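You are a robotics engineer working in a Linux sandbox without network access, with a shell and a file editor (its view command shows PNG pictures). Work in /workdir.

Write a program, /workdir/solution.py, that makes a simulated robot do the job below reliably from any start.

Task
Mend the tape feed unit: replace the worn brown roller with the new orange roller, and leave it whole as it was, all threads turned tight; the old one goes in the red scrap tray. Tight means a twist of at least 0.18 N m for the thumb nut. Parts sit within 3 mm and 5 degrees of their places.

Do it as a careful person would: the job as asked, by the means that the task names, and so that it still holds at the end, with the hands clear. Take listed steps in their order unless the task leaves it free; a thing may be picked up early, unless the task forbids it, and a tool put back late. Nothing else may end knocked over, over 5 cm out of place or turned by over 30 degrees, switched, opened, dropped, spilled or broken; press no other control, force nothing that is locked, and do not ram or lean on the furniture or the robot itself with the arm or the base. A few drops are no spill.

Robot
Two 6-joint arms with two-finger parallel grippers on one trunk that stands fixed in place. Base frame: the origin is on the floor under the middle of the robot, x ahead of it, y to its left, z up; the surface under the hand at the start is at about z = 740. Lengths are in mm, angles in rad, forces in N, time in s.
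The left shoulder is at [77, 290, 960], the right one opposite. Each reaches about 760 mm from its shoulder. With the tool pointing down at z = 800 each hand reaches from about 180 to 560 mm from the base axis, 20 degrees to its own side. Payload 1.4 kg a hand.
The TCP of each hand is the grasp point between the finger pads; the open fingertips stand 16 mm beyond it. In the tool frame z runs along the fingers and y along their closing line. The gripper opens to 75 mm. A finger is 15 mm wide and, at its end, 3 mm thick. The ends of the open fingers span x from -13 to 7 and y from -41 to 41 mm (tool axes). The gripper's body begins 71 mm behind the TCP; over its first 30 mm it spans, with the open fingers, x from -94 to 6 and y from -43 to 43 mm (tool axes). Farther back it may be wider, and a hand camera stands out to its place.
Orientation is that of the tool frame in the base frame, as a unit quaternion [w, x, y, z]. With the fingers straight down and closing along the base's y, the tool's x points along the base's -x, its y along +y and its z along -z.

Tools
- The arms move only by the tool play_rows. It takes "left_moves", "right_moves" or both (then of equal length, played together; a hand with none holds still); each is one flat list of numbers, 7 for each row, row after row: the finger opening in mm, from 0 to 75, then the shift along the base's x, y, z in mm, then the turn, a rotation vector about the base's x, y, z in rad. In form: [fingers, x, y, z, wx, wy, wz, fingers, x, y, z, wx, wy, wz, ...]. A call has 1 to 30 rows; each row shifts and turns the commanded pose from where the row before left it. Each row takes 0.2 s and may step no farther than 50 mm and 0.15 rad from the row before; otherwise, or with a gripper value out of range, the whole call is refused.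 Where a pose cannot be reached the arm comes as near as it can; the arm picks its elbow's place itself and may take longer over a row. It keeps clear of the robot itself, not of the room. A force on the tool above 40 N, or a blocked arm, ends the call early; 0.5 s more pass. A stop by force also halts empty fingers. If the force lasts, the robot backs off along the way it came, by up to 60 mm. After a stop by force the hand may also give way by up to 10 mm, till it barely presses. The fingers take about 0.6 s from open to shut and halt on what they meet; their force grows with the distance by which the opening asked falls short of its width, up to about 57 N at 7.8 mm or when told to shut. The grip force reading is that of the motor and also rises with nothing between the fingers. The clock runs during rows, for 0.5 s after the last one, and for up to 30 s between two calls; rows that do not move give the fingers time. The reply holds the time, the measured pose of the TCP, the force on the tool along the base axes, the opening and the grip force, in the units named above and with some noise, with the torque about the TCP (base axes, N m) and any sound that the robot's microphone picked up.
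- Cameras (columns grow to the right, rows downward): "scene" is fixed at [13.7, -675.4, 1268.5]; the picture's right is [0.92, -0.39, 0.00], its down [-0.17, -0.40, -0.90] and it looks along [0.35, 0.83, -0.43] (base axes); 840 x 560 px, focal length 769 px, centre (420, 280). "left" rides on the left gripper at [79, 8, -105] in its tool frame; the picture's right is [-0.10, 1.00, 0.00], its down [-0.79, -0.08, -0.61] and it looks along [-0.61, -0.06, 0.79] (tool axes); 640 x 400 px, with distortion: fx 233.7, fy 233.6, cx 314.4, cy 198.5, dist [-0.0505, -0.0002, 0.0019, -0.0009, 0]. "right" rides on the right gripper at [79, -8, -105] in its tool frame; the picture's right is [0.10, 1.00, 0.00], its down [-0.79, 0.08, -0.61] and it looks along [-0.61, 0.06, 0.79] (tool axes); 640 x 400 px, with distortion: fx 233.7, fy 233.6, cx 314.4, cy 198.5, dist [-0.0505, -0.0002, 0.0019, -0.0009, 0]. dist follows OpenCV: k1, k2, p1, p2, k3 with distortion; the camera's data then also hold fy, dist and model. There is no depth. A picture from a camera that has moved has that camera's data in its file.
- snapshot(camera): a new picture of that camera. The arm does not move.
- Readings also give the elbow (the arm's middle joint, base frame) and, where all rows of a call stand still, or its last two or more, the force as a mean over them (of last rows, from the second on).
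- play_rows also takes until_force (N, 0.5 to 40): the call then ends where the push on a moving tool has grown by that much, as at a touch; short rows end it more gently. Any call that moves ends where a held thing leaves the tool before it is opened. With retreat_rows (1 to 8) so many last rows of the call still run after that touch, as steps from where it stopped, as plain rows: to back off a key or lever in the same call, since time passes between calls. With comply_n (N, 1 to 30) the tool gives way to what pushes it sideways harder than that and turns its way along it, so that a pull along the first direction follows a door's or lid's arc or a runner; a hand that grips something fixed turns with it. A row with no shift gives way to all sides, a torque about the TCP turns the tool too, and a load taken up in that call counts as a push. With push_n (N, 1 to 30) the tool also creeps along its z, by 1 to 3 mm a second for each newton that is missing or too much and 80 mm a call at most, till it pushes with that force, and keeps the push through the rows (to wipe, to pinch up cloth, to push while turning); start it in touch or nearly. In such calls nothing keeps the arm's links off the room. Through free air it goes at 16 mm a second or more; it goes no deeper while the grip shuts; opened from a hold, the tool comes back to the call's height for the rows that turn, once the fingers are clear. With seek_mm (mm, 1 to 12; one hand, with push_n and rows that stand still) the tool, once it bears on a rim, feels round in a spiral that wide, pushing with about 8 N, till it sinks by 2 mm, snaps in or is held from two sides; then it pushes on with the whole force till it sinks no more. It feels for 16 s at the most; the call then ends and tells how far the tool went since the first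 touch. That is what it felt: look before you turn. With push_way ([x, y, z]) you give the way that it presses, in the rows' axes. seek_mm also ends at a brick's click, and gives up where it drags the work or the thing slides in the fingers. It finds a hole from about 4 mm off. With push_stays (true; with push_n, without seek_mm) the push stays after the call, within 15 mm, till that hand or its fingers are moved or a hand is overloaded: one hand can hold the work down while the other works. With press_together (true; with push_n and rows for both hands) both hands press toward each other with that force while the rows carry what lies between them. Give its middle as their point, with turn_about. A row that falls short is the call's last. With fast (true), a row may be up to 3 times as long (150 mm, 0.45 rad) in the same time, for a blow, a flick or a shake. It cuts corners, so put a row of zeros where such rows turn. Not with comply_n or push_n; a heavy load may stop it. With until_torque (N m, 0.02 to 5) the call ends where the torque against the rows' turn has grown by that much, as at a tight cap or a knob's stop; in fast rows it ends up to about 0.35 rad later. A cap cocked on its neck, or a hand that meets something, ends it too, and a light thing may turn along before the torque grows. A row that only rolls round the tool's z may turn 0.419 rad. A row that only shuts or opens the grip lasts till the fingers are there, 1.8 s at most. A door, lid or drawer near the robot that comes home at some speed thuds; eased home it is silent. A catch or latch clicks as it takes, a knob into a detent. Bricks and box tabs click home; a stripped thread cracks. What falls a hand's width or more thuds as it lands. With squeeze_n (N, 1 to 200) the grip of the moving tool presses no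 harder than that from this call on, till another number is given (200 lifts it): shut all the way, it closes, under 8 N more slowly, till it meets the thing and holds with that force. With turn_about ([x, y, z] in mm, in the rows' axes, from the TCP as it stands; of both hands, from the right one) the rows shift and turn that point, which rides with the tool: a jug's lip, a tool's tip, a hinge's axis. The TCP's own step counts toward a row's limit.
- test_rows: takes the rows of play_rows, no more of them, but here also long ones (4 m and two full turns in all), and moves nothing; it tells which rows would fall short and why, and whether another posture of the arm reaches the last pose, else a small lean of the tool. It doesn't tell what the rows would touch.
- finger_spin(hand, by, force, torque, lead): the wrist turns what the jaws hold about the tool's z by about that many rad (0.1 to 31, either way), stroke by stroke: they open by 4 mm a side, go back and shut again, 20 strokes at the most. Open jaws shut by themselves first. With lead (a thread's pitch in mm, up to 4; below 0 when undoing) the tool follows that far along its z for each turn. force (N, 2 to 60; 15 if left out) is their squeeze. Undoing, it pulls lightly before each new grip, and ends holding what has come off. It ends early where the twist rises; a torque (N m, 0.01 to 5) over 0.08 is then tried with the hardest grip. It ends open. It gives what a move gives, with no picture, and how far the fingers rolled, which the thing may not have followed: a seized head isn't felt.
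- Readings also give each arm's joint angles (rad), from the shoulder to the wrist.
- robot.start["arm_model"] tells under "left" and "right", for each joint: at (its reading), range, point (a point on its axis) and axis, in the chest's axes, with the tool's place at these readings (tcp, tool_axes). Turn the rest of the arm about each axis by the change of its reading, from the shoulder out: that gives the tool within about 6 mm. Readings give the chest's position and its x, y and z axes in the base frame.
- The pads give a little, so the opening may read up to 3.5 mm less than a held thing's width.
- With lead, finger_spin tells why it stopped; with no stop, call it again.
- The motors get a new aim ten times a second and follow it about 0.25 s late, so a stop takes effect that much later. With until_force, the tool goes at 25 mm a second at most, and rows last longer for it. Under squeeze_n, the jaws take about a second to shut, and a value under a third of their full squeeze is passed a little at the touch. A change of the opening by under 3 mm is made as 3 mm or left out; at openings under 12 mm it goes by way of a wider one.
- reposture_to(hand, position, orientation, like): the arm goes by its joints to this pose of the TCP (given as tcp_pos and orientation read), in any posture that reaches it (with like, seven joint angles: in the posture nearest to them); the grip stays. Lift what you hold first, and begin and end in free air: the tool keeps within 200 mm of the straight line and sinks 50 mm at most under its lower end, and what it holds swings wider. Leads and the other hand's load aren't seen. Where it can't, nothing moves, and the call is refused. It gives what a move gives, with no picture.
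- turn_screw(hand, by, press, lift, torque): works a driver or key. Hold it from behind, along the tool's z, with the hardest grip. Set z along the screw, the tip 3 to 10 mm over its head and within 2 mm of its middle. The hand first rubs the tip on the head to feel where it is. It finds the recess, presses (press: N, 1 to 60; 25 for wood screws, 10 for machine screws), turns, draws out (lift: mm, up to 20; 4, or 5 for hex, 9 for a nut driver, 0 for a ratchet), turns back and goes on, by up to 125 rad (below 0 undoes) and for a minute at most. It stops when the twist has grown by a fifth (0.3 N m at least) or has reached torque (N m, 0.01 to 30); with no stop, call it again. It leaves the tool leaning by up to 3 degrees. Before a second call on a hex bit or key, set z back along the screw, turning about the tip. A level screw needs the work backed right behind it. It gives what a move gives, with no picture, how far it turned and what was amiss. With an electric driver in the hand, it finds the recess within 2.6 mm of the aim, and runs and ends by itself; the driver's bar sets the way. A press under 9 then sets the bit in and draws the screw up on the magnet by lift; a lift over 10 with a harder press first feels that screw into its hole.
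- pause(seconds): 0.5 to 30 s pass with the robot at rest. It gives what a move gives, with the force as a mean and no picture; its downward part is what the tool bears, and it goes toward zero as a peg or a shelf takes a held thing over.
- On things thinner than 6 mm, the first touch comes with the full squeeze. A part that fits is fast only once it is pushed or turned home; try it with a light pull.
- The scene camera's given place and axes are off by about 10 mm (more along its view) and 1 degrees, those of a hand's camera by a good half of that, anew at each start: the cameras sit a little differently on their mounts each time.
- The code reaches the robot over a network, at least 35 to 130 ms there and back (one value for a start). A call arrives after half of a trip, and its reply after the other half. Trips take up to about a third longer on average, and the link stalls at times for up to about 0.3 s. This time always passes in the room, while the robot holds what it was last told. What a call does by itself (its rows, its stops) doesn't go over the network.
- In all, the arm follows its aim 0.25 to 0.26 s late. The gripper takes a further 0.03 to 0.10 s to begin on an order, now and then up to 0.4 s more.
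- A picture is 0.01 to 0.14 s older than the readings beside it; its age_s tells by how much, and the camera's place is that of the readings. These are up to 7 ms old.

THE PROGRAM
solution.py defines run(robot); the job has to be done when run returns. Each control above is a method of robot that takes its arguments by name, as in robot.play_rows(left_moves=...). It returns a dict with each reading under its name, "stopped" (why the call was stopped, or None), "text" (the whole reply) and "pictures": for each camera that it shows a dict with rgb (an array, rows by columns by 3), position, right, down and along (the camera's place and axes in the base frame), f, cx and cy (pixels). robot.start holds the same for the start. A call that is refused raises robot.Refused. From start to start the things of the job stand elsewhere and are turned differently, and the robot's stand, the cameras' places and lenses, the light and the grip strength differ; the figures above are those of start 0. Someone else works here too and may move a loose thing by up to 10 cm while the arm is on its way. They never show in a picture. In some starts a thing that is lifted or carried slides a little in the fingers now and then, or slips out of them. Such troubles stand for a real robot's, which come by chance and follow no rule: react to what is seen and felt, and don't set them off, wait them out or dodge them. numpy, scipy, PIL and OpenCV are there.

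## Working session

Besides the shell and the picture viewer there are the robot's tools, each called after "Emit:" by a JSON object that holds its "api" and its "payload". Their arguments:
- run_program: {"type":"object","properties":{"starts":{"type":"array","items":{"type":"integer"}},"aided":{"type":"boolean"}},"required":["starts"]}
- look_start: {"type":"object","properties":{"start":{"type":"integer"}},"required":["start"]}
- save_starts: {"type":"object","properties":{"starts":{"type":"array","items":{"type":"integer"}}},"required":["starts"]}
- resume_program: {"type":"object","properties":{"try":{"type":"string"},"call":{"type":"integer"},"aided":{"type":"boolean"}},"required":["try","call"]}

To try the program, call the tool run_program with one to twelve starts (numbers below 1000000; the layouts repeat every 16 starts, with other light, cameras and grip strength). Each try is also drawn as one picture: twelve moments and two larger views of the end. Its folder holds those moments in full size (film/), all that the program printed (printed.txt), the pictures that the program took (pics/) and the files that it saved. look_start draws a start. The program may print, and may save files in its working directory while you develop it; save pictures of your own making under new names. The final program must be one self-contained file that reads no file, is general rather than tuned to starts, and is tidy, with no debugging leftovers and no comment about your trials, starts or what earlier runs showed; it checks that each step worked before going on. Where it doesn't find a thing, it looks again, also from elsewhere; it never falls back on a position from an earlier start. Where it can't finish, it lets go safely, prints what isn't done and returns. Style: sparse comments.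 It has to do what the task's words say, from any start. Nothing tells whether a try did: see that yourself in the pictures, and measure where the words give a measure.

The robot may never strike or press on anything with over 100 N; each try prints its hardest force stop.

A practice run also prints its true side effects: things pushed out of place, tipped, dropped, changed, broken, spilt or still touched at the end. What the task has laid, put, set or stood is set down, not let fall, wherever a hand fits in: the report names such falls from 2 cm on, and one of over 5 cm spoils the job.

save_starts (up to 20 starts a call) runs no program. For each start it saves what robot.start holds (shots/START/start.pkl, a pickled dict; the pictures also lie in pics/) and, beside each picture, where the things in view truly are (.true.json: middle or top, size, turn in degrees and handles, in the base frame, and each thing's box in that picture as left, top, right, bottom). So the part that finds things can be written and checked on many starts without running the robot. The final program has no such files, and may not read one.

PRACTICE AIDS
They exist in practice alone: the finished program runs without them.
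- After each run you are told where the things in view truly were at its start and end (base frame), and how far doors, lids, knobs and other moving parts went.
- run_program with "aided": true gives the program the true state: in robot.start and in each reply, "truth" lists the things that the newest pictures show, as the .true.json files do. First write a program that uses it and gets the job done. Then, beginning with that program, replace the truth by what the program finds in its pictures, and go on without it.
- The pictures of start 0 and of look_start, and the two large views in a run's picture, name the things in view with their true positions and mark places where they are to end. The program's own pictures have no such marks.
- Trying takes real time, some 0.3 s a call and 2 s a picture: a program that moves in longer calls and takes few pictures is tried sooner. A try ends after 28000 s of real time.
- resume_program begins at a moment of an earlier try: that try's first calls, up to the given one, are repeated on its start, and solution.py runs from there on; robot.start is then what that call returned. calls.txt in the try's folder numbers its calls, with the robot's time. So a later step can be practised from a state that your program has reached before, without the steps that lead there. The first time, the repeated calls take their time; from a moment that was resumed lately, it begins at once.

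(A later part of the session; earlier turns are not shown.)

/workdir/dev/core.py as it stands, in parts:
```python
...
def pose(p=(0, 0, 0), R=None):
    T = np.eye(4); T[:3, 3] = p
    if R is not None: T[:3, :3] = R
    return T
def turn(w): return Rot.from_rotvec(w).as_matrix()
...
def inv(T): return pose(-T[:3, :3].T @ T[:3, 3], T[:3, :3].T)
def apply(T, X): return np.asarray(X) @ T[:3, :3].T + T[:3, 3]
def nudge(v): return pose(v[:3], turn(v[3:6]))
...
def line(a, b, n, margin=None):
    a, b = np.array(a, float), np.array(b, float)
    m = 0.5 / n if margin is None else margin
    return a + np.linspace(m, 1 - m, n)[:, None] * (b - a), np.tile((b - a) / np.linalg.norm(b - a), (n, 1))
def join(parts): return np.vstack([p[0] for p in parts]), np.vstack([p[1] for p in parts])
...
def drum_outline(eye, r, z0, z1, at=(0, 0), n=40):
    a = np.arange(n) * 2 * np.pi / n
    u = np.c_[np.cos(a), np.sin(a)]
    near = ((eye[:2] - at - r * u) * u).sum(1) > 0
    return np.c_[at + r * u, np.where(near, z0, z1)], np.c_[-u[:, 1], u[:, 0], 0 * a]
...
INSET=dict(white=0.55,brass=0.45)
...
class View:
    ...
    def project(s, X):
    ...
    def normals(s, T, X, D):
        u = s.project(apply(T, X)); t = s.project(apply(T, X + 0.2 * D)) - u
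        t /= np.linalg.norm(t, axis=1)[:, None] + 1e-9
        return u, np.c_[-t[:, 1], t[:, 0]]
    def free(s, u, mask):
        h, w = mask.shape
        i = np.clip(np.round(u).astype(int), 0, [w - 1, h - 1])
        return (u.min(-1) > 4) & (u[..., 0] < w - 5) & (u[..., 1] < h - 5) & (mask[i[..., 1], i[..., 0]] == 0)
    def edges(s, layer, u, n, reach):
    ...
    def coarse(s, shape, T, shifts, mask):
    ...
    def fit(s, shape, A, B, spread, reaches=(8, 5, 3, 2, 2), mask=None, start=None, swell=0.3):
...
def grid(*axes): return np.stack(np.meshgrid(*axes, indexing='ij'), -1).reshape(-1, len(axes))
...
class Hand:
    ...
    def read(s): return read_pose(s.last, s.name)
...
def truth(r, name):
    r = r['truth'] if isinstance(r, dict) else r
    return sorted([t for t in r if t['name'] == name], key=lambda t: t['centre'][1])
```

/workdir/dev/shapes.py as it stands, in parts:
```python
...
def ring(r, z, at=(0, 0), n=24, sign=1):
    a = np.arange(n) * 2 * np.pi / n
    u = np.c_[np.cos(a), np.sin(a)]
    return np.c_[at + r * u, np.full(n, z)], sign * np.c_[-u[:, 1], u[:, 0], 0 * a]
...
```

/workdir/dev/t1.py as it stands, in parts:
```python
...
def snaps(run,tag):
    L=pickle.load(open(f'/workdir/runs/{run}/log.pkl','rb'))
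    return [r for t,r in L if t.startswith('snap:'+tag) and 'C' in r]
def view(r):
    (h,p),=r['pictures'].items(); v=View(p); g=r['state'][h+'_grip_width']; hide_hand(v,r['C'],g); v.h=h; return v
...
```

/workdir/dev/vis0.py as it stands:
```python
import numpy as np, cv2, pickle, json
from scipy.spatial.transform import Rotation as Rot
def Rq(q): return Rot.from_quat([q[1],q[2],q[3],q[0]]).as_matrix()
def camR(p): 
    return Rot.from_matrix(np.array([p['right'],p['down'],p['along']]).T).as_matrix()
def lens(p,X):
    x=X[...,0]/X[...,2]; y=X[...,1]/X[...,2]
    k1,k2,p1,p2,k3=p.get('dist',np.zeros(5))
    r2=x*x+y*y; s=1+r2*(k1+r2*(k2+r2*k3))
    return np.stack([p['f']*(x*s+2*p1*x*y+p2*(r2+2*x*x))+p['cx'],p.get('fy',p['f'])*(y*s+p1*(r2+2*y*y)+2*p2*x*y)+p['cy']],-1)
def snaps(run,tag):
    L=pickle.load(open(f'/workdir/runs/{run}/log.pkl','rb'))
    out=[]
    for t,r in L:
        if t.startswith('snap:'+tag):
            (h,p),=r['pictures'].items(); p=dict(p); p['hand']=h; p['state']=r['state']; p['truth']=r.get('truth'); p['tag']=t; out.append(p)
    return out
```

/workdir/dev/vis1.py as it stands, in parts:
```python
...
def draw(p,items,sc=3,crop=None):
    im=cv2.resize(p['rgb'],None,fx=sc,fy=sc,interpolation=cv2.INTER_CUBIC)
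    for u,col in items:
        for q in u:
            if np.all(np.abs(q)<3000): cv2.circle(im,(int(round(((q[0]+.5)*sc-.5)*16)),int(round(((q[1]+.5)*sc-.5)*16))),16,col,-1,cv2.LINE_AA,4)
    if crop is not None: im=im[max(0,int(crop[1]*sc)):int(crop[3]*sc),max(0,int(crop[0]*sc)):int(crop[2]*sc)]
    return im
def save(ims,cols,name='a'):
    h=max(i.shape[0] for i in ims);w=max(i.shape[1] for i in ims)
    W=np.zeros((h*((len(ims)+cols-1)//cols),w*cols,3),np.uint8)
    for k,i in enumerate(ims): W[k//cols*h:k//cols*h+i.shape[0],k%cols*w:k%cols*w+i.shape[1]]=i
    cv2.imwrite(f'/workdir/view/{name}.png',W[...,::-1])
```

```bash
cd /workdir; cat dev/exp.py dev/shapes.py dev/t1.py dev/kin2.py; cat solution.py
```

```text
from core import *
import glob, os, copy
STATES=[]
KEEP=('cmd','grip','dp','dR','known','C','held','unit')
def boot(robot, run=None):
    if run is None:
        c=np.array(truth(robot.start,'bearing bridge')[0]['centre']); U=pose(c-[0,0,34])
        H=[Hand(robot,'left',U),Hand(robot,'right',U)]; M={}
    else:
        S=pickle.load(open(f'/workdir/runs/{run}/states.pkl','rb'))
        t,hs,M=min(S[::-1],key=lambda s:abs(s[0]-robot.start['time'])); print('resumed at',t,robot.start['time'])
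        H=[]
        for name,d in zip(('left','right'),hs):
            h=Hand.__new__(Hand); h.robot,h.name,h.last=robot,name,robot.start; h.__dict__.update(d); H.append(h)
    old=Hand.note
    def note(s,r,tag=''):
        r=old(s,r,tag)
        for h in H: h.last=r
        STATES.append((r['time'],[{k:copy.deepcopy(getattr(h,k)) for k in KEEP} for h in H],copy.deepcopy(M)))
        return r
    Hand.note=note
    return H[0],H[1],H[0].unit,M
def done():
    dump(); pickle.dump(STATES,open('states.pkl','wb'))
def snap(robot,cam,tag,h=None):
    r=robot.snapshot(camera=cam)
    if h is not None:
        r['state']={k:x for k,x in h.last.items() if k not in('pictures','arm_model')}; r['C']=h.C; r['W']=h.true(); r['unit']=h.unit
    LOG.append(('snap:'+tag,r)); return r
def play(h,steps,tag='',**kw):
    rows,T=[],h.cmd
    for g,P in steps:
        P=T if P is None else h.to_read(P); rows+=[g,*(P[:3,3]-T[:3,3]),*rotvec(P[:3,:3]@T[:3,:3].T)]; T=P
    r=h.robot.play_rows(**{h.name+'_moves':[float(v) for v in rows]},**kw)
    h.cmd,h.grip=T,g
    return h.note(r,tag)
def arc(p0,p1,y0,y1,step=0.4):
    n=int(np.ceil(abs(y1-y0)/step))
    return [pose(p0+(p1-p0)*t,down(y0+(y1-y0)*t)) for t in np.arange(1,n+1)/n]
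up=np.array([0,0,1.]); rad=np.radians
def show(r,*names):
    for n in names: print('    ',n,brief(r['truth'] if isinstance(r,dict) else r,n))
def undo(R,n,Y0,Y1):
    z=57
    R.go(n+[0,0,130],down((Y0+Y1)/2),g=38); R.look()
    R.go(n+[0,0,75],down(Y0)); R.look()
    R.go(n+z*up,down(Y0),step=10)
    for k in range(26):
        a=play(R,[(0,None)],'shut',squeeze_n=40); z0=R.true()[2,3]
        play(R,[(0,P) for P in arc(n+z*up,n+(z+7)*up,Y0,Y1)],'turn',fast=True)
        print('  rise',R.true()[2,3]-z0)
        if R.true()[2,3]-z0>5: break
        z+=abs(Y1-Y0)/2/np.pi
        play(R,[(38,None)]+[(38,P) for P in arc(n+(z+4)*up,n+z*up,Y1,Y0)],'back',fast=True)
from shapes import *
def spot(h,shape,G,tag='spot',yaw=.03):
    r=snap(h.robot,h.name,tag,h); v=View(r['pictures'][h.name]); hide_hand(v,h.C,h.width())
    A=h.C@inv(h.true())@G; a=np.arange(-20,20.1,1.5)
    st=np.r_[A[:3,:3].T@v.coarse(shape,A,grid(a,a,[0])@A[:3,:3].T,v.hidden),0,0,0]
    T,q=v.fit(shape,A,np.eye(4),[10,10,3,.02,.02,yaw],start=st,swell=.3)
    G2=h.true()@inv(h.C)@T; print('  spot',q['match'],q['seen'],q['x'],G2[:3,3]); h.truth=r.get('truth')
    return G2
def align(h,aim,R,z0,z1,tol=.6):
    c=np.zeros(3)
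    for k in range(4):
        h.go(aim+c+z0*up,R); before=h.true()[:3,3]
        h.go(aim+c+z1*up,R,step=3); b=h.true()[:3,3]; h.look('align')
        e=h.true()[:3,3]-aim; e[2]=0; print('   align err',e)
        if np.linalg.norm(e)<tol: break
        c-=(b-aim-c)*[1,1,0]+c
    return c
from core import *
def ring(r, z, at=(0, 0), n=24, sign=1):
    a = np.arange(n) * 2 * np.pi / n
    u = np.c_[np.cos(a), np.sin(a)]
    return np.c_[at + r * u, np.full(n, z)], sign * np.c_[-u[:, 1], u[:, 0], 0 * a]
def bridge_shape(eye, rh=(3.6,4.5)):
    X, D = ring(13, 8, n=36)
    X[:, 1] += 62 * np.sign(X[:, 1].round(6))
    parts = [(X, D), line((13, -62, 8), (13, 62, 8), 25), line((-13, 62, 8), (-13, -62, 8), 25)]
    parts += [ring(rh[abs(y)<20], 8, (0, y), 12, -1) for y in (-62, -16.5, 16.5, 62)]
    return [('white', *join(parts))]
def roller_shape(eye, r=16): return [('brass', *drum_outline(eye, r, 0, 22, n=60))]
import sys; sys.path.insert(0,'/workdir/dev')
from shapes import *
import vis1
def snaps(run,tag):
    L=pickle.load(open(f'/workdir/runs/{run}/log.pkl','rb'))
    return [r for t,r in L if t.startswith('snap:'+tag) and 'C' in r]
def view(r):
    (h,p),=r['pictures'].items(); v=View(p); g=r['state'][h+'_grip_width']; hide_hand(v,r['C'],g); v.h=h; return v
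if __name__=='__main__':
  ims=[]
  for run,tag,name,shape,h in [('010_start0','bheld','bearing bridge',bridge_shape,4),('010_start0','bparked','bearing bridge',bridge_shape,4),('011_start0','oheld','orange roller',roller_shape,11),('011_start0','opre','orange roller',roller_shape,11),('009_start0','held','thumb nut',nut_shape,8),('009_start0','park','thumb nut',nut_shape,8)]:
    for r in snaps(run,tag):
        v=view(r); W=r['W']
        t=min(truth(r,name),key=lambda t:np.linalg.norm(np.array(t['centre'])-W[:3,3]))
        B=inv(W)@pose(np.array(t['centre'])-[0,0,h])
        a=np.arange(-20,20.1,1.5)
        st=np.r_[r['C'][:3,:3].T@v.coarse(shape,r['C']@B,grid(a,a,[0]),v.hidden),0,0,0]
        T,q=v.fit(shape,r['C']@pose(B[:3,3]),pose(R=B[:3,:3]),[8,8,8,.03,.03,.05],start=st,swell=0.1)
        I=inv(r['C'])@T
        print(tag,name,q['match'],q['seen'],q['rms'],'x',q['x'],'sd',q['sd'],'inhand',I[:3,3])
        u,good=v.dbg
        ims.append(vis1.draw(v.pic,[(u[good],(0,255,0)),(u[~good],(255,0,0))],2,(200,0,440,260)))
  vis1.save(ims,5)
import sys; sys.path.insert(0,'/workdir/dev')
from core import *
class Arm:
    def __init__(s, start, name):
        m = start['arm_model'][name]
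        live = np.ptp(m['range'], axis=1) > 0
        s.at, s.range, s.axis = (np.array(m[k])[live] for k in ('at', 'range', 'axis'))
        s.point = np.array(m['point'])[live] + start['chest position']
        s.tool = pose(np.add(m['tcp'], start['chest position']), Rot.from_matrix(np.transpose(m['tool_axes'])).as_matrix())
    def forward(s, q):
        R, t, axes, points = np.tile(np.eye(3), (len(q), 1, 1)), np.zeros((len(q), 3)), [], []
        for i, (a, p) in enumerate(zip(s.axis, s.point)):
            axes.append(R @ a); points.append(R @ p + t)
            R = R @ turn(np.outer(q[:, i] - s.at[i], a))
            t = points[-1] - R @ p
        return R @ s.tool[:3, 3] + t, R @ s.tool[:3, :3], np.stack(axes, 1), np.stack(points, 1)
    def solve(s, T):
        d, d0 = T[:, :2, 3] - s.point[0, :2], s.point[3, :2] - s.point[0, :2]
        q = np.tile([0, 0.5, 1.8, 0.9, 1.57, 0], (len(T), 1))
        q[:, 0] = s.at[0] + s.axis[0, 2] * (np.arctan2(d[:, 1], d[:, 0]) - np.arctan2(d0[1], d0[0]))
        _, R, a, _ = s.forward(q)
        q[:, 5] = (rotvec(T[:, :3, :3] @ R.swapaxes(1, 2)) * a[:, 5]).sum(1)
        for _ in range(9):
            p, R, a, o = s.forward(q)
            e = np.c_[(T[:, :3, 3] - p) / 300, rotvec(T[:, :3, :3] @ R.swapaxes(1, 2))]
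            J = np.concatenate([np.cross(a, p[:, None] - o) / 300, a], 2)
            q = q + np.clip(np.linalg.solve(J @ J.swapaxes(1, 2) + 1e-4 * np.eye(6), J @ e[..., None])[..., 0], -.5, .5)
        room = np.minimum(q - s.range[:, 0], s.range[:, 1] - q)
        return q, np.where(np.linalg.norm(e, axis=1) < 2e-3, room.min(1), -1)
if __name__=='__main__':
    import time
    d=pickle.load(open('/workdir/shots/0/start.pkl','rb')); A={h:Arm(d,h) for h in('left','right')}
    rad=np.radians
    def spans(ok,ys):
        out=[];i=0
        while i<len(ok):
            if ok[i]:
                j=i
                while j+1<len(ok) and ok[j+1]: j+=1
                out.append((ys[i],ys[j])); i=j
            i+=1
        return out
    ys=np.arange(-180,181,5)
    for u in [(367,-87),(367,-37),(367,13),(367,63),(417,-87),(417,-37),(417,13),(467,-137),(467,-87),(467,13)]:
        print('unit',u)
        for name,dy,zs in [('nutA',-62,(840,856)),('nutB',62,(840,856))]:
            for m in (0.02,0.1):
              print('  ',name,m,{h:spans(np.all([A[h].solve(np.array([pose((u[0],u[1]+dy,z),down(rad(y))) for y in ys]))[1]>m for z in zs],0),ys) for h in A})
        for name,dy,zs in [('bridge',0,(826,855)),('roller',16.5,(801,850))]:
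            print('  ',name,{h+str(y):[round(min(A[h].solve(np.array([pose((u[0],u[1]+dy,z),down(rad(y),rad(l))) for z in zs]))[1]),2) for l in (-15,0,15)] for h,y in (('left',-90),('right',90))})
        print('   tray',{h:round(A[h].solve(np.array([pose((u[0]+50-20,u[1]+300+dy,765),down(rad(y))) for y in ys for dy in (-25,25)]))[1].max(),2) for h in A})
import sys; sys.path.insert(0,'/workdir/dev')
from exp import *
def run(robot):
  try:
    L,R,U,M=boot(robot,'015_start0'); P=lambda *p: apply(U,p)
    Y0,Y1=rad(-60),rad(125); n=P(0,-62,0)
    z=60; R.held=None
    play(R,[(38,None)]+[(38,P) for P in arc(n+z*up,n+z*up,Y0,Y1)],'back',fast=True); R.look('ny')
    play(R,[(0,None)],'shut',squeeze_n=40)
    for y in np.linspace(Y1,Y0,27)[1:]:
        r=R.go(n+z*up,down(y),still=2,tag='%d'%np.degrees(y))
        if abs(r['right_wrist_torque'][2])>.15: show(snap(robot,'right','k',R),'thumb nut','bearing bridge')
  finally: done()
```

View /workdir/start0/pics/000_scene.png

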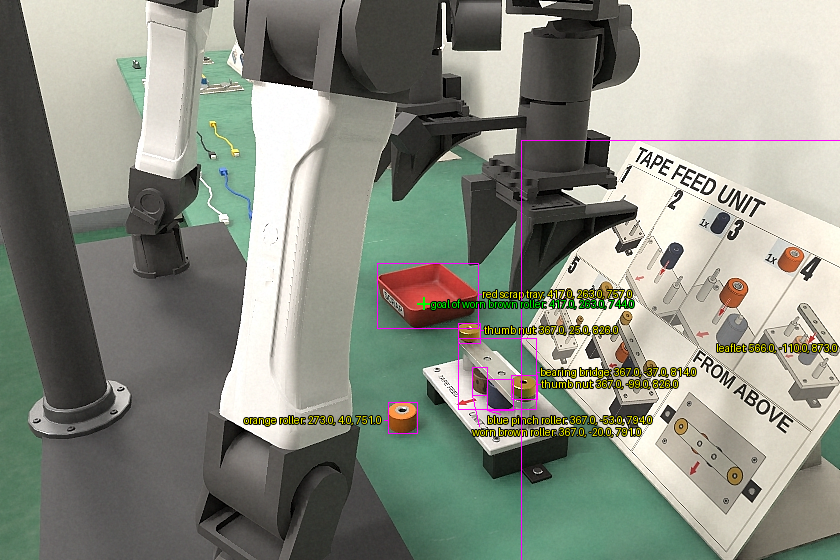

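```bash
cd /workdir; cat dev/vis1.py dev/mont.py; ls shots/0 shots/0/pics; python3 - <<'E'
import pickle,json
d=pickle.load(open('shots/0/start.pkl','rb'))
print(d.keys()); print(d['text'][:3000]); print(d['arm_model']['left'])
print(open('shots/0/pics/'+sorted(__import__('os').listdir('shots/0/pics'))[2]).read()[:2500])
E
```

```text
from vis0 import *
from scipy.optimize import least_squares
from scipy.ndimage import map_coordinates, gaussian_filter1d
def T4(R,p):
    T=np.eye(4);T[:3,:3]=R;T[:3,3]=p;return T
def inv(T): return T4(T[:3,:3].T,-T[:3,:3].T@T[:3,3])
def ap(T,X): return X@T[:3,:3].T+T[:3,3]
def step(v): return T4(Rot.from_rotvec(v[3:]).as_matrix(),v[:3])
def chans(rgb):
    r,g,b=[rgb[...,i].astype(np.float32) for i in range(3)]
    return dict(white=r*.7+b*.3,red=r-g,brass=r-b,dark=-(r+2*g+b)/4,light=(r+2*g+b)/4)
def seg(a,b,n,m=0.06):
    a,b=np.array(a,float),np.array(b,float); t=np.linspace(m,1-m,n)[:,None]
    return a+t*(b-a),np.tile((b-a)/np.linalg.norm(b-a),(n,1))
def cat(L): return np.vstack([l[0] for l in L]),np.vstack([l[1] for l in L])
def boxsil(eye,a,b,z0,z1,n=30):
    c=[(a,-b),(a,b),(-a,b),(-a,-b)]; vis=[eye[0]>a,eye[1]>b,eye[0]<-a,eye[1]<-b]
    return cat([seg((*c[i],z0 if vis[i] else z1),(*c[(i+1)%4],z0 if vis[i] else z1),n) for i in range(4)])
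def cylsil(eye,c,r,z0,z1,n=40):
    a=np.arange(n)*2*np.pi/n; u=np.c_[np.cos(a),np.sin(a)]
    near=(eye[:2]-c-r*u)*u; near=near.sum(1)>0
    return np.c_[c+r*u,np.where(near,z0,z1)],np.c_[-u[:,1],u[:,0],0*a]
def normals(p,T,X,D):
    u=lens(p,ap(T,X)); t=lens(p,ap(T,X+0.2*D))-u; t/=np.linalg.norm(t,axis=1)[:,None]
    return u,np.c_[-t[:,1],t[:,0]]
def edges(img,u,n,reach,thr):
    s=np.arange(-reach-2,reach+2.01,0.25)
    P=u[:,None]+s[None,:,None]*n[:,None]; t=np.c_[n[:,1],-n[:,0]][:,None]
    prof=sum(map_coordinates(img,[(P+k*t)[...,1],(P+k*t)[...,0]],order=1,mode='nearest') for k in(-1,0,1))/3
    g=-gaussian_filter1d(prof,2.5,axis=1,order=1)*4
    g=g[:,7:-7]; s=s[7:-7]
    w=g*np.exp(-0.5*(s/reach)**2)
    pk=(g[:,1:-1]>=g[:,:-2])&(g[:,1:-1]>g[:,2:]); w=np.where(pk,w[:,1:-1],-1)
    i=w.argmax(1)+1; k=np.arange(len(u))
    a,b,c=g[k,i-1],g[k,i],g[k,i+1]
    d=s[i]+0.25*0.5*(a-c)/np.minimum(a-2*b+c,-1e-6)
    ok=(w.max(1)>0)&(b>thr)&(u[:,0]>4)&(u[:,0]<img.shape[1]-4)&(u[:,1]>4)&(u[:,1]<img.shape[0]-4)
    return u+d[:,None]*n,ok,b
def draw(p,items,sc=3,crop=None):
    im=cv2.resize(p['rgb'],None,fx=sc,fy=sc,interpolation=cv2.INTER_CUBIC)
    for u,col in items:
        for q in u:
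            if np.all(np.abs(q)<3000): cv2.circle(im,(int(round(((q[0]+.5)*sc-.5)*16)),int(round(((q[1]+.5)*sc-.5)*16))),16,col,-1,cv2.LINE_AA,4)
    if crop is not None: im=im[max(0,int(crop[1]*sc)):int(crop[3]*sc),max(0,int(crop[0]*sc)):int(crop[2]*sc)]
    return im
def save(ims,cols,name='a'):
    h=max(i.shape[0] for i in ims);w=max(i.shape[1] for i in ims)
    W=np.zeros((h*((len(ims)+cols-1)//cols),w*cols,3),np.uint8)
    for k,i in enumerate(ims): W[k//cols*h:k//cols*h+i.shape[0],k%cols*w:k%cols*w+i.shape[1]]=i
    cv2.imwrite(f'/workdir/view/{name}.png',W[...,::-1])
import sys
from PIL import Image, ImageDraw
def mont(files,out,cols=3,scale=1,crop=None):
    ims=[]
    for f in files:
        im=Image.open(f).convert('RGB')
        if crop: im=im.crop(crop)
        im=im.resize((int(im.width*scale),int(im.height*scale)),Image.BICUBIC)
        ImageDraw.Draw(im).text((3,3),f.split('/')[-1],fill=(255,255,0))
        ims.append(im)
    w=max(i.width for i in ims);h=max(i.height for i in ims)
    W=Image.new('RGB',(w*min(cols,len(ims)),h*((len(ims)+cols-1)//cols)))
    for i,im in enumerate(ims): W.paste(im,((i%cols)*w,(i//cols)*h))
    W.save(out)
if __name__=='__main__':
    import argparse
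    a=argparse.ArgumentParser(); a.add_argument('files',nargs='+'); a.add_argument('-o',default='/workdir/view/a.png'); a.add_argument('-c',type=int,default=3); a.add_argument('-s',type=float,default=1); a.add_argument('--crop',type=int,nargs=4)
    a=a.parse_args(); mont(a.files,a.o,a.c,a.s,tuple(a.crop) if a.crop else None)
shots/0:
pics
start.pkl

shots/0/pics:
000_left.json
000_left.png
000_left.true.json
000_right.json
000_right.png
000_right.true.json
000_scene.json
000_scene.png
000_scene.true.json
dict_keys(['stopped', 'text', 'time', 'left_tcp_pos', 'left_orientation', 'left_wrist_force', 'left_wrist_torque', 'left_grip_width', 'left_gripper_force', 'left_joint angles', 'left_elbow', 'right_tcp_pos', 'right_orientation', 'right_wrist_force', 'right_wrist_torque', 'right_grip_width', 'right_gripper_force', 'right_joint angles', 'right_elbow', 'chest position', 'chest axes', 'pictures', 'arm_model'])
time: 0.0
left_tcp_pos: [308.4, 127.3, 993.6]
left_orientation: [0.0, 0.003, 1.0, -0.004]
left_wrist_force: [-0.5, 0.3, -0.7]
left_wrist_torque: [-0.01, -0.01, 0.0]
left_grip_width: 74.9
left_gripper_force: 0.1
left_joint angles: [0.531, 0.257, 0.0, 1.48, 1.4, 1.564, 0.525]
left_elbow: [134.9, 256.1, 1215.2]
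right_tcp_pos: [307.2, -134.4, 993.2]
right_orientation: [0.004, -0.003, 1.0, 0.0]
right_wrist_force: [-0.5, 0.4, 0.1]
right_wrist_torque: [0.01, 0.0, 0.02]
right_grip_width: 74.9
right_gripper_force: 0.0
right_joint angles: [0.52, 0.237, 0.0, 1.504, 1.393, 1.574, 0.515]
right_elbow: [130.9, -259.0, 1217.0]
chest position: [-0.1, 0.1, 959.7]
chest axes: [[1.0, -0.0002, 0.0], [0.0002, 1.0, 0.0], [0.0, 0.0, 1.0]]
{'at': [0.52988, 0.25744, 0.0, 1.48039, 1.40028, 1.56347, 0.52569], 'range': [[-2.58309, 3.01942], [-1.53589, 2.05949], [0.0, 0.0], [0.03491, 3.05433], [-1.53589, 1.53589], [0.03491, 3.10669], [-2.05949, 2.05949]], 'point': [[60.0, 300.0, -40.9], [77.2, 289.9, 0.0], [77.2, 289.9, 0.0], [135.2, 255.9, 255.3], [352.3, 128.8, 273.8], [386.6, 108.7, 199.9], [352.5, 128.4, 164.5]], 'axis': [[0.0, 0.0, -1.0], [0.5054, 0.8629, 0.0], [0.0, 0.0, 0.0], [0.5054, 0.8629, 0.0], [0.5054, 0.8629, 0.0], [0.8629, -0.5054, 0.0036], [0.0006, 0.0081, 1.0]], 'slides': [False, False, False, False, False, False, False], 'tcp': [308.5, 127.5, 33.5], 'tool_axes': [[-1.0, 0.0042, 0.0005], [0.0042, 1.0, -0.0081], [-0.0006, -0.0081, -1.0]]}
{"time_s": 0.0, "things": [{"name": "blue pinch roller", "centre": [367.0, -53.0, 794.0], "size": [31.0, 31.0, 29.0], "yaw": -90.0, "tilt": 0, "foot_top_z": [780.0, 809.0], "box": [185, 136, 209, 146]}, {"name": "orange roller", "centre": [273.0, 4.0, 751.0], "size": [32.0, 32.0, 22.0], "yaw": 21.0, "tilt": 0, "foot_top_z": [740.0, 762.0], "box": [212, 56, 240, 85]}, {"name": "bearing bridge", "centre": [367.0, -37.0, 814.0], "size": [150.0, 26.0, 8.0], "yaw": -90.0, "tilt": 0, "foot_top_z": [810.0, 818.0], "box": [153, 142, 257, 167]}, {"name": "thumb nut", "centre": [367.0, 25.0, 826.0], "size": [26.0, 26.0, 16.0], "yaw": -90.0, "tilt": 0, "foot_top_z":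 [818.0, 834.0], "box": [232, 147, 255, 167]}, {"name": "thumb nut", "centre": [367.0, -99.0, 826.0], "size": [26.0, 26.0, 16.0], "yaw": -90.0, "tilt": 0, "foot_top_z": [818.0, 834.0], "box": [145, 152, 169, 172]}, {"name": "worn brown roller", "centre": [367.0, -20.0, 791.0], "size": [32.0, 32.0, 22.0], "yaw": -90.0, "tilt": 0, "foot_top_z": [780.0, 802.0], "box": [207, 133, 232, 145]}, {"name": "red scrap tray inside", "top": [417.0, 263.0, 744.0], "size": [110.0, 90.0], "yaw": -87.0}, {"name": "red scrap tray", "centre": [417.0, 263.0, 757.0], "size": [130.0, 110.0, 35.0], "yaw": -87.0, "tilt": 0, "foot_top_z": [740.0, 775.0], "box": [366, 119, 459, 192]}, {"name": "leaflet", "centre": [566.0, -110.0, 873.0], "size": [420.0, 193.0, 265.0], "yaw": -94.0, "tilt": 0, "foot_top_z": [740.0, 1005.0], "box": [40, 186, 314, 378]}]}
```

```bash
cd /workdir; cat > dev/t2.py <<'E'
from t1 import *
import glob
for run in sorted(glob.glob('/workdir/runs/0*')):
    try: L=pickle.load(open(run+'/log.pkl','rb'))
    except Exception as e: continue
    print(run[-10:],[(t[5:],list(r['pictures'])[0][0]) for t,r in L if t.startswith('snap:') and 'C' in r])
ims=[]
for run,tag in [('010_start0','bheld'),('010_start0','bparked'),('011_start0','oheld'),('011_start0','opre'),('009_start0','held'),('009_start0','park')]:
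    r=snaps(run,tag)[0]; v=view(r)
    ims.append(vis1.draw(v.pic,[],4,(250,90,390,230)))
vis1.save(ims,3)
E
cd dev; python3 t2.py
```

```text
002_start0 []
003_start0 []
005_start0 [('', 'r'), ('', 'r'), ('', 'r'), ('', 'r'), ('', 'r'), ('spin', 'r'), ('spin', 'r'), ('spin', 'r'), ('spin', 'r'), ('spin', 'r'), ('spin', 'r'), ('spin', 'r'), ('spin', 'r')]
006_start0 [('', 'r'), ('', 'r'), ('', 'r'), ('', 'r'), ('', 'r'), ('spin', 'r'), ('spin', 'r'), ('spin', 'r'), ('spin', 'r'), ('spin', 'r'), ('spin', 'r'), ('spin', 'r'), ('spin', 'r')]
007_start0 [('', 'r'), ('', 'r'), ('', 'r'), ('shut', 'r'), ('turned', 'r'), ('shut', 'r'), ('turned', 'r'), ('turned', 'r'), ('turned', 'r'), ('turned', 'r'), ('turned', 'r'), ('turned', 'r'), ('turned', 'r'), ('turned', 'r'), ('turned', 'r')]
008_start0 [('', 'r'), ('', 'r'), ('Y1', 'r'), ('Y60', 'r'), ('Y0', 'r'), ('Y-60', 'r'), ('mid', 'r'), ('k', 'r'), ('k', 'r'), ('k', 'r'), ('k', 'r'), ('free', 'r')]
009_start0 [('held', 'r'), ('held', 'r'), ('park', 'r'), ('parked', 'r'), ('parked', 'r'), ('stud', 'r'), ('stud', 'r'), ('stud', 'r'), ('', 'r'), ('', 'r'), ('held', 'r'), ('park', 'r'), ('parked', 'r'), ('parked', 'r'), ('bridge', 'r'), ('bridge', 'r'), ('bridge', 'r')]
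010_start0 [('', 'r'), ('pre', 'r'), ('bshut', 'r'), ('bheld', 'r'), ('bheld', 'r'), ('bheld', 'r'), ('bparked', 'r'), ('bparked', 'r'), ('bare', 'r'), ('bare', 'r'), ('bare', 'r'), ('pre', 'r'), ('pre', 'r'), ('wshut', 'r'), ('wheld', 'r'), ('tray', 'r'), ('tray', 'r')]
011_start0 [('pre', 'l'), ('pre', 'l'), ('pre', 'l'), ('wshut', 'l'), ('wheld', 'l'), ('tray', 'l'), ('tray', 'l'), ('tray', 'l'), ('tray', 'l'), ('axle', 'l'), ('axle', 'l'), ('opre', 'l'), ('opre', 'l'), ('opre', 'l'), ('oshut', 'l'), ('oheld', 'l'), ('oheld', 'l'), ('oheld', 'l')]
012_start0 [('a', 'l'), ('b', 'l'), ('a', 'l'), ('b', 'l'), ('a', 'l'), ('b', 'l'), ('a', 'l'), ('b', 'l'), ('a', 'l'), ('b', 'l'), ('a', 'l'), ('b', 'l'), ('a', 'l'), ('b', 'l')]
013_start0 [('seated', 'l'), ('oon', 'l'), ('oon', 'l'), ('oon', 'l'), ('oon', 'r'), ('bspot', 'r'), ('bspot', 'r'), ('bshut', 'r'), ('bheld', 'r'), ('bheld', 'r'), ('bheld', 'r'), ('align', 'r'), ('align', 'r'), ('bdown', 'r'), ('bdown', 'r'), ('bdown', 'r'), ('bdown', 'r')]
014_start0 [('bseat', 'r'), ('bon', 'r'), ('bon', 'r'), ('npre', 'r'), ('nspot', 'r'), ('nspot', 'r'), ('nspot', 'r'), ('nshut', 'r'), ('nheld', 'r'), ('nheld', 'r'), ('align', 'r'), ('align', 'r'), ('ndown', 'r'), ('ndown', 'r'), ('ndown', 'r')]
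015_start0 [('k', 'r'), ('k', 'r'), ('k', 'r'), ('k', 'r')]
016_start0 [('ny', 'r'), ('k', 'r'), ('k', 'r'), ('k', 'r'), ('k', 'r'), ('k', 'r'), ('k', 'r'), ('k', 'r'), ('k', 'r'), ('k', 'r'), ('k', 'r'), ('k', 'r'), ('k', 'r'), ('k', 'r'), ('k', 'r'), ('k', 'r'), ('k', 'r'), ('k', 'r'), ('k', 'r'), ('k', 'r'), ('k', 'r'), ('k', 'r')]
```

View /workdir/view/a.png

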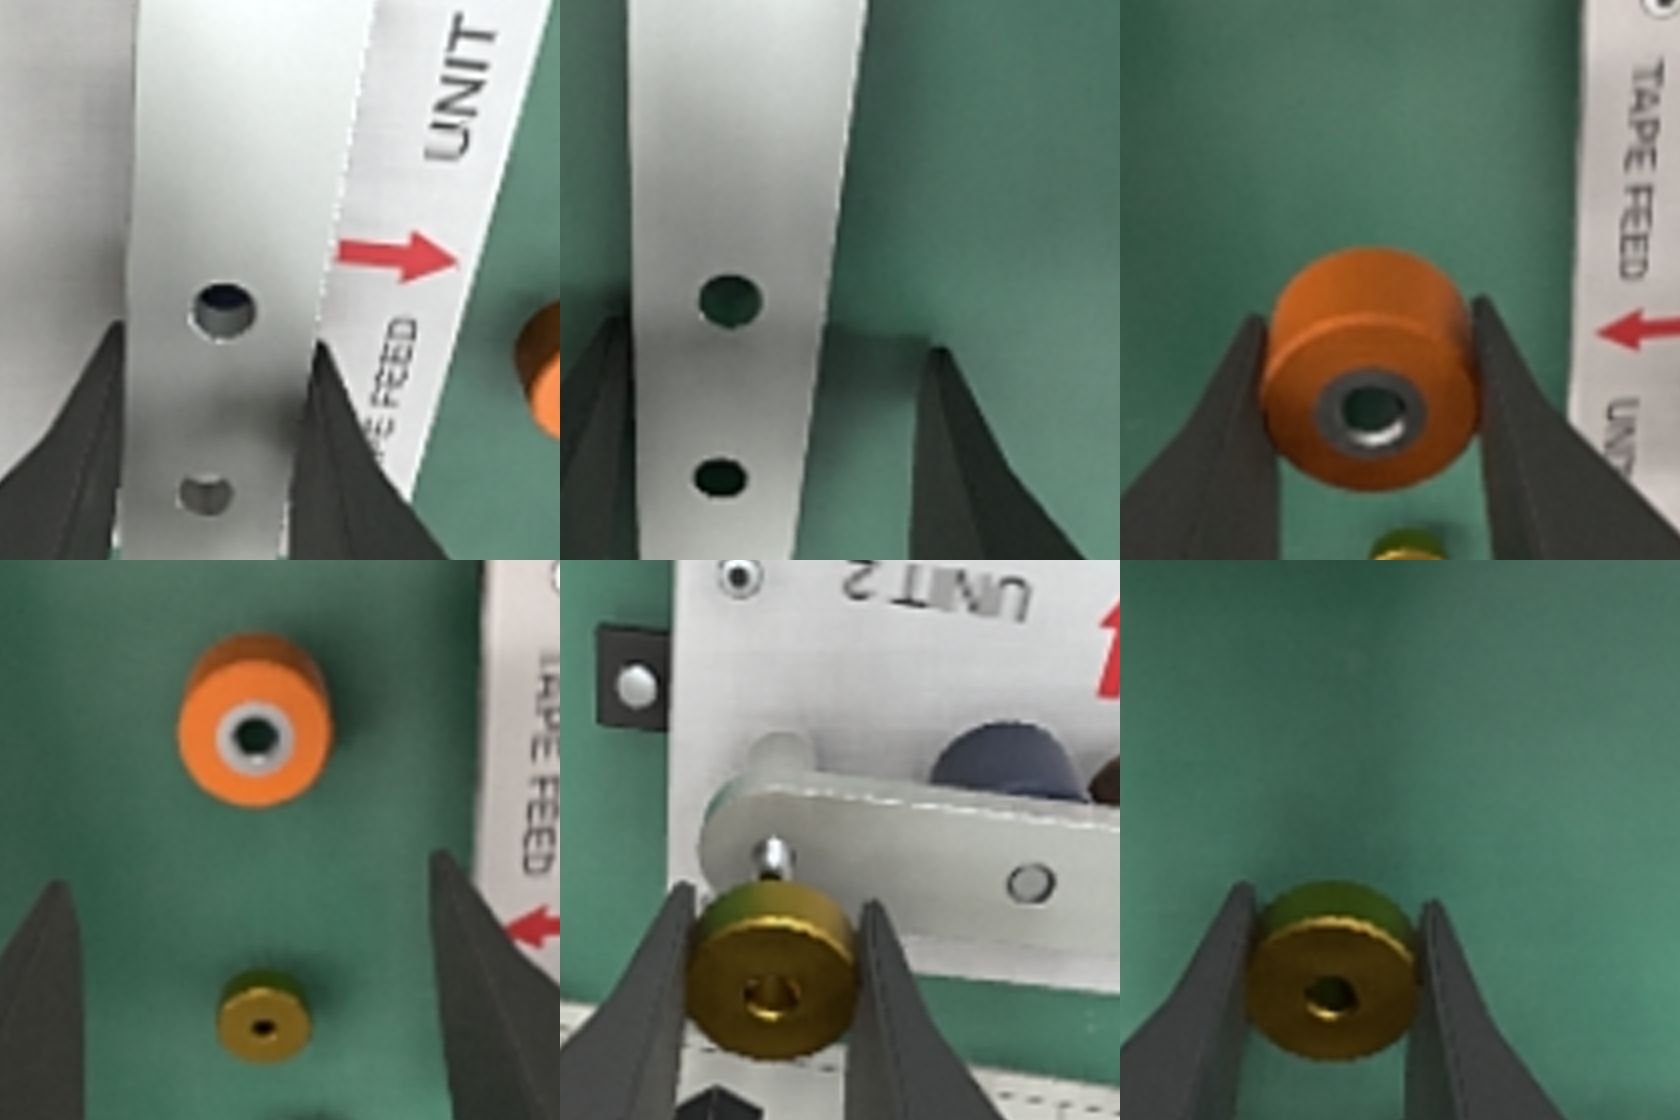

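```bash
cd /workdir/dev; cat > t3.py <<'E'
from t1 import *
import core
from scipy.optimize import least_squares
core.INSET.pop('brass')
def data(name,h):
    out=[]
    for run in ['008','009','010','011','012','013','014','015']:
        for t,r in pickle.load(open(f'/workdir/runs/{run}_start0/log.pkl','rb')):
            if not t.startswith('snap') or 'C' not in r or list(r['pictures'])[0]=='scene': continue
            v=view(r); B=inv(r['W'])@r['unit']
            mask=v.hidden.copy()
            T,q=v.fit(unit_shape,r['C'],B,[6,6,6,.03,.03,.03],mask=mask)
            if q['match']<.85 or q['seen']<.4: continue
            for k in truth(r,name):
                P=inv(r['unit'])@pose(np.array(k['centre'])-[0,0,h]); 
                if k['tilt']>1 or np.linalg.norm((T@P)[:3,3])>220 or np.linalg.norm(P[:2,3])>150: continue
                out.append((run+t,v,T@P,P[:3,3],r['C']))
    return out
if __name__=='__main__':
  for name,h,p0,mk in [('orange roller',11,[15.6,0.5,21.5,8],lambda p:lambda eye:[('brass',*join([drum_outline(eye,p[0],p[1],p[2],n=60),ring(p[3],22,n=24,sign=-1)]))]),
    ('worn brown roller',11,[15.6,0.5,21.5,8],lambda p:lambda eye:[('brass',*join([drum_outline(eye,p[0],p[1],p[2],n=60),ring(p[3],22,n=24,sign=-1)]))]),
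    ('thumb nut',8,[12.7,6,15.5],lambda p:lambda eye:[('brass',*drum_outline(eye,p[0],p[1],p[2],n=60))])]:
    D=data(name,h); p=np.array(p0,float)
    keys=sorted({tuple(d[3]) for d in D}); off=np.zeros((len(keys),3))
    for it,reach in enumerate([4,3,2,2]):
        obs=[]
        for tag,v,T,P,C in D:
            k=keys.index(tuple(P)); T2=T@pose(off[k]); (layer,X,Dd),=mk(p)(inv(T)[:3,3])
            u,n=v.normals(T2,X,Dd); e,ok=v.edges(layer,u,n,reach); ok&=v.free(u,v.hidden)
            if ok.mean()>.5: obs.append((v,T,k,ok,e,n,tag))
        def res(x,split=False):
            pp=x[:len(p)]; o=x[len(p)+1:].reshape(-1,3); R=[]
            for v,T,k,ok,e,n,tag in obs:
                (layer,X,Dd),=mk(pp)(inv(T)[:3,3])
                R.append((((v.project(apply(T,X+o[k]))-e)*n).sum(1)+x[len(p)])[ok])
            return R if split else np.r_[np.concatenate(R),o.ravel()*3,x[len(p)]*3]
        s=least_squares(res,np.r_[p,0,off.ravel()],loss='cauchy',f_scale=.4)
        p=s.x[:len(p)]; off=s.x[len(p)+1:].reshape(-1,3)
    print(name,len(obs),p,'swell',s.x[len(p)],'med',np.median(abs(s.fun)))
    for k,o in zip(keys,off): print('   ',np.array(k),o,[round(float(np.median(abs(r))),2) for r,ob in zip(res(s.x,True),obs) if keys[ob[2]]==k][:10])
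E
time python3 t3.py
```

```text
orange roller 23 [15.75  1.48 20.57  8.01] swell -0.037731746204121966 med 0.12344092080837157
    [-94.  41. -40.] [ 0.52 -0.48  0.2 ] [0.4, 0.21, 0.21]
    [-93.  39.  56.] [-0.31 -0.32 -0.11] [0.09]
    [-3. 21. 40.] [-0.19 -0.92  0.04] [0.09]
    [-1. 18. 41.] [-0.31 -0.88  0.07] [0.12]
    [-1. 21. 40.] [ 0.07 -0.36  0.03] [0.07]
    [ 0. 16. 45.] [-0.19 -0.92 -0.07] [0.15]
    [ 0. 17.  0.] [-0.05 -0.8   0.46] [0.24, 0.15, 0.12]
    [ 0. 17.  3.] [-0.24 -0.73  0.07] [0.12]
    [ 0. 17. 29.] [ 0.01 -0.63  0.59] [0.07]
    [ 0. 17. 32.] [-0.2  -0.5   0.05] [0.09]
    [ 0. 17. 34.] [-0.   -0.74  0.06] [0.08]
    [ 0. 21. 37.] [-0.49 -0.7   0.03] [0.17, 0.23]
    [ 0. 21. 39.] [-0.31 -0.19  0.91] [0.09]
    [ 1. 15. 44.] [ 0.28 -0.68 -1.34] [0.07]
    [ 1. 17. 41.] [-0.51 -0.25 -0.15] [0.07]
    [ 2. 14. 61.] [-0.21 -1.53 -1.35] [0.13]
    [ 3. 16. 43.] [-0.94 -1.07 -1.2 ] [0.07]
    [ 3. 18. 37.] [-0.64 -1.01 -0.01] [0.09]
worn brown roller 3 [15.67  2.96 21.09  8.03] swell -0.02677621544183252 med 0.1871508282930241
    [ 0. 17.  0.] [-0.15 -0.75  0.07] [0.14, 0.19, 0.32]
    [ 0. 17.  1.] [0. 0. 0.] []
    [ 1. 14. 47.] [0. 0. 0.] []
thumb nut 43 [12.71  5.23 15.9 ] swell -0.32530147005926136 med 0.21410361400974098
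    [-100.  -45.  -40.] [ 1.06 -1.01  0.  ] [0.05]
    [-100.  -43.  -40.] [-0.49 -0.8  -1.34] [0.26, 0.28, 0.26, 0.23, 0.3, 0.43, 0.44, 0.33, 0.38, 0.37]
    [ -96. -104.  -40.] [-1.95  1.41 -1.01] [0.16, 0.13, 0.23]
    [ -95. -103.  -40.] [ 3.64 -1.6  -2.39] [0.06]
    [ -3. -62.  49.] [-0. -0. -0.] []
    [  0. -62.  38.] [-0.23 -0.08  0.18] [0.25, 0.28, 0.48, 0.45, 0.38, 0.47, 0.5, 0.75]
    [  0. -62.  39.] [ 0.17 -0.06 -0.  ] [0.09]
    [  0. -62.  40.] [ 0.33 -0.1   0.08] [0.07]
    [  0. -62.  41.] [ 0.29 -0.11  0.02] [0.07]
    [  0. -62.  42.] [ 0.17  0.06 -0.09] [0.11]
    [  0. -62.  43.] [ 0.42 -0.24  0.01] [0.07, 0.31, 0.26]
    [  0. -62.  44.] [-0. -0.  0.] []
    [ 0. 62. 38.] [-0.01  0.24  0.  ] [0.16, 0.19, 0.09, 0.15, 0.23, 0.09, 0.22, 0.59]
    [ 0. 62. 69.] [ 0.15  0.06 -1.71] [0.11]
    [  1. -60.  59.] [ 0.07 -0.24 -0.72] [0.18]
    [  4. -60.  79.] [-0.04 -0.45 -1.55] [0.17]
real	0m30.238s
user	0m41.527s
sys	0m0.531s
```

```bash
cd /workdir/dev; cat > t4.py <<'E'
from t3 import *
def bshape(p):
    def f(eye):
        X, D = ring(p[0], 8, n=36); X[:, 1] += p[1] * np.sign(X[:, 1].round(6))
        parts = [(X, D), line((p[0], -62, 8), (p[0], 62, 8), 25), line((-p[0], 62, 8), (-p[0], -62, 8), 25)]
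        parts += [ring(p[2] if abs(y)>20 else p[3], 8, (0, y), 12, -1) for y in (-p[4], -p[5], p[5], p[4])]
        return [('white', *join(parts))]
    return f
core.INSET['white']=0
obs=[]
for run in ['010','013']:
    for r in snaps(run+'_start0','b'):
        k=truth(r,'bearing bridge')
        if not k or abs(k[0]['centre'][1]+37)<150: continue
        v=view(r); k=k[0]; G=pose(np.array(k['centre'])-[0,0,4],turn([0,0,np.radians((k['yaw']+180)%180-90)]))
        A=r['C']@inv(r['W'])@G; a=np.arange(-20,20.1,1.5); p=np.array([13,62,3.6,4.5,62,16.5])
        st=np.r_[A[:3,:3].T@v.coarse(bshape(p),A,grid(a,a,[-4,0,4])@A[:3,:3].T,v.hidden),0,0,0]
        T,q=v.fit(bshape(p),A,np.eye(4),[10,10,10,.04,.04,.1],start=st,swell=.5); print(run,q['match'],q['seen'],q['rms'],q['x'],(inv(r['C'])@T)[:3,3])
        if q['match']>.7: obs.append([v,T])
for it in range(2):
    E=[]
    for v,T in obs:
        (l,X,D),=bshape(p)(0); u,n=v.normals(T,X,D); e,ok=v.edges(l,u,n,2); E.append((ok&v.free(u,v.hidden),e,n))
    def res(x):
        (l,X,D),=bshape(x[:6])(0)
        return np.concatenate([(((v.project(apply(T@nudge(x[7+6*i:13+6*i]),X))-e)*n).sum(1)+x[6])[ok] for i,((v,T),(ok,e,n)) in enumerate(zip(obs,E))]+[[(x[4]-62)*30,(x[0]-12.95)*30]])
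    s=least_squares(res,np.r_[p,0,np.zeros(6*len(obs))],loss='cauchy',f_scale=.3,x_scale='jac'); p=s.x[:6]
    for i,o in enumerate(obs): o[1]=o[1]@nudge(s.x[7+6*i:13+6*i])
    print(p,s.x[6],np.median(abs(s.fun)),s.x[7:].reshape(-1,6)[:,:3])
ims=[]
for v,T in obs[:6]:
    (l,X,D),=bshape(p)(0); ims.append(vis1.draw(v.pic,[(v.project(apply(T,X)),(255,0,0))],3,(230,0,410,290)))
vis1.save(ims,3)
E
time python3 t4.py
```

```text
010 0.97 0.82 0.23 [ 3.43 -6.48 -4.81  0.13 -1.19 -0.04  0.19] [-3.14  0.01 17.45]
010 0.99 0.97 0.2 [ 4.14 -7.86 -5.16 -2.24  0.17 -0.12  0.19] [-2.98 -7.39 19.68]
010 1.0 1.0 0.15 [  0.36  10.3  -12.63   1.02   0.07  -0.34   0.18] [ 0.91 -3.76 83.02]
010 1.0 1.0 0.11 [ -2.96  15.31 -19.25   1.31   0.89  -0.31   0.29] [   8.86 -188.56  144.37]
010 0 0 9 [-0.5  1.9 -0.4  0.   0.   0.   0. ] [ 135.82 -125.4   130.86]
010 0 0 9 [-2.  -2.  -0.4  0.   0.   0.   0. ] [221.9   21.68 129.32]
013 1.0 1.0 0.15 [ 3.82 -6.87 -3.31 -1.61  1.    0.11  0.19] [ 1.18 -4.07 66.13]
013 0.99 1.0 0.15 [ 3.79 -7.02 -3.48 -1.68 -0.13 -0.05  0.19] [-4.01  0.24 38.57]
013 0.97 0.82 0.19 [ 2.86 -6.01 -3.56 -1.8   0.24 -0.17  0.15] [-4.32  0.13 18.92]
013 0.8 0.84 0.26 [ 3.05 -5.44 -2.34 -1.37  0.3   0.24  0.15] [-4.39  0.2  19.04]
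[12.65 61.71  3.6   4.46 62.   16.55] 0.41231030721458545 0.10789384843772526 [[ 0.02 -0.69  1.24]
 [ 0.03 -0.8   1.3 ]
 [-0.   -0.71  1.72]
 [-0.84  2.24  2.83]
 [ 0.01 -0.66  1.56]
 [ 0.02 -0.79  1.51]
 [ 0.02 -0.75  1.18]
 [-0.08 -0.74  1.18]]
[12.65 61.7   3.61  4.47 62.   16.55] 0.41670378829913013 0.10508617731832098 [[ 0.   -0.01  0.02]
 [-0.   -0.01  0.01]
 [-0.01 -0.01  0.03]
 [ 0.01 -0.02 -0.03]
 [ 0.   -0.    0.  ]
 [ 0.   -0.01  0.02]
 [ 0.   -0.01  0.01]
 [-0.01 -0.01  0.02]]
real	0m1.795s
user	0m2.625s
sys	0m0.124s
```

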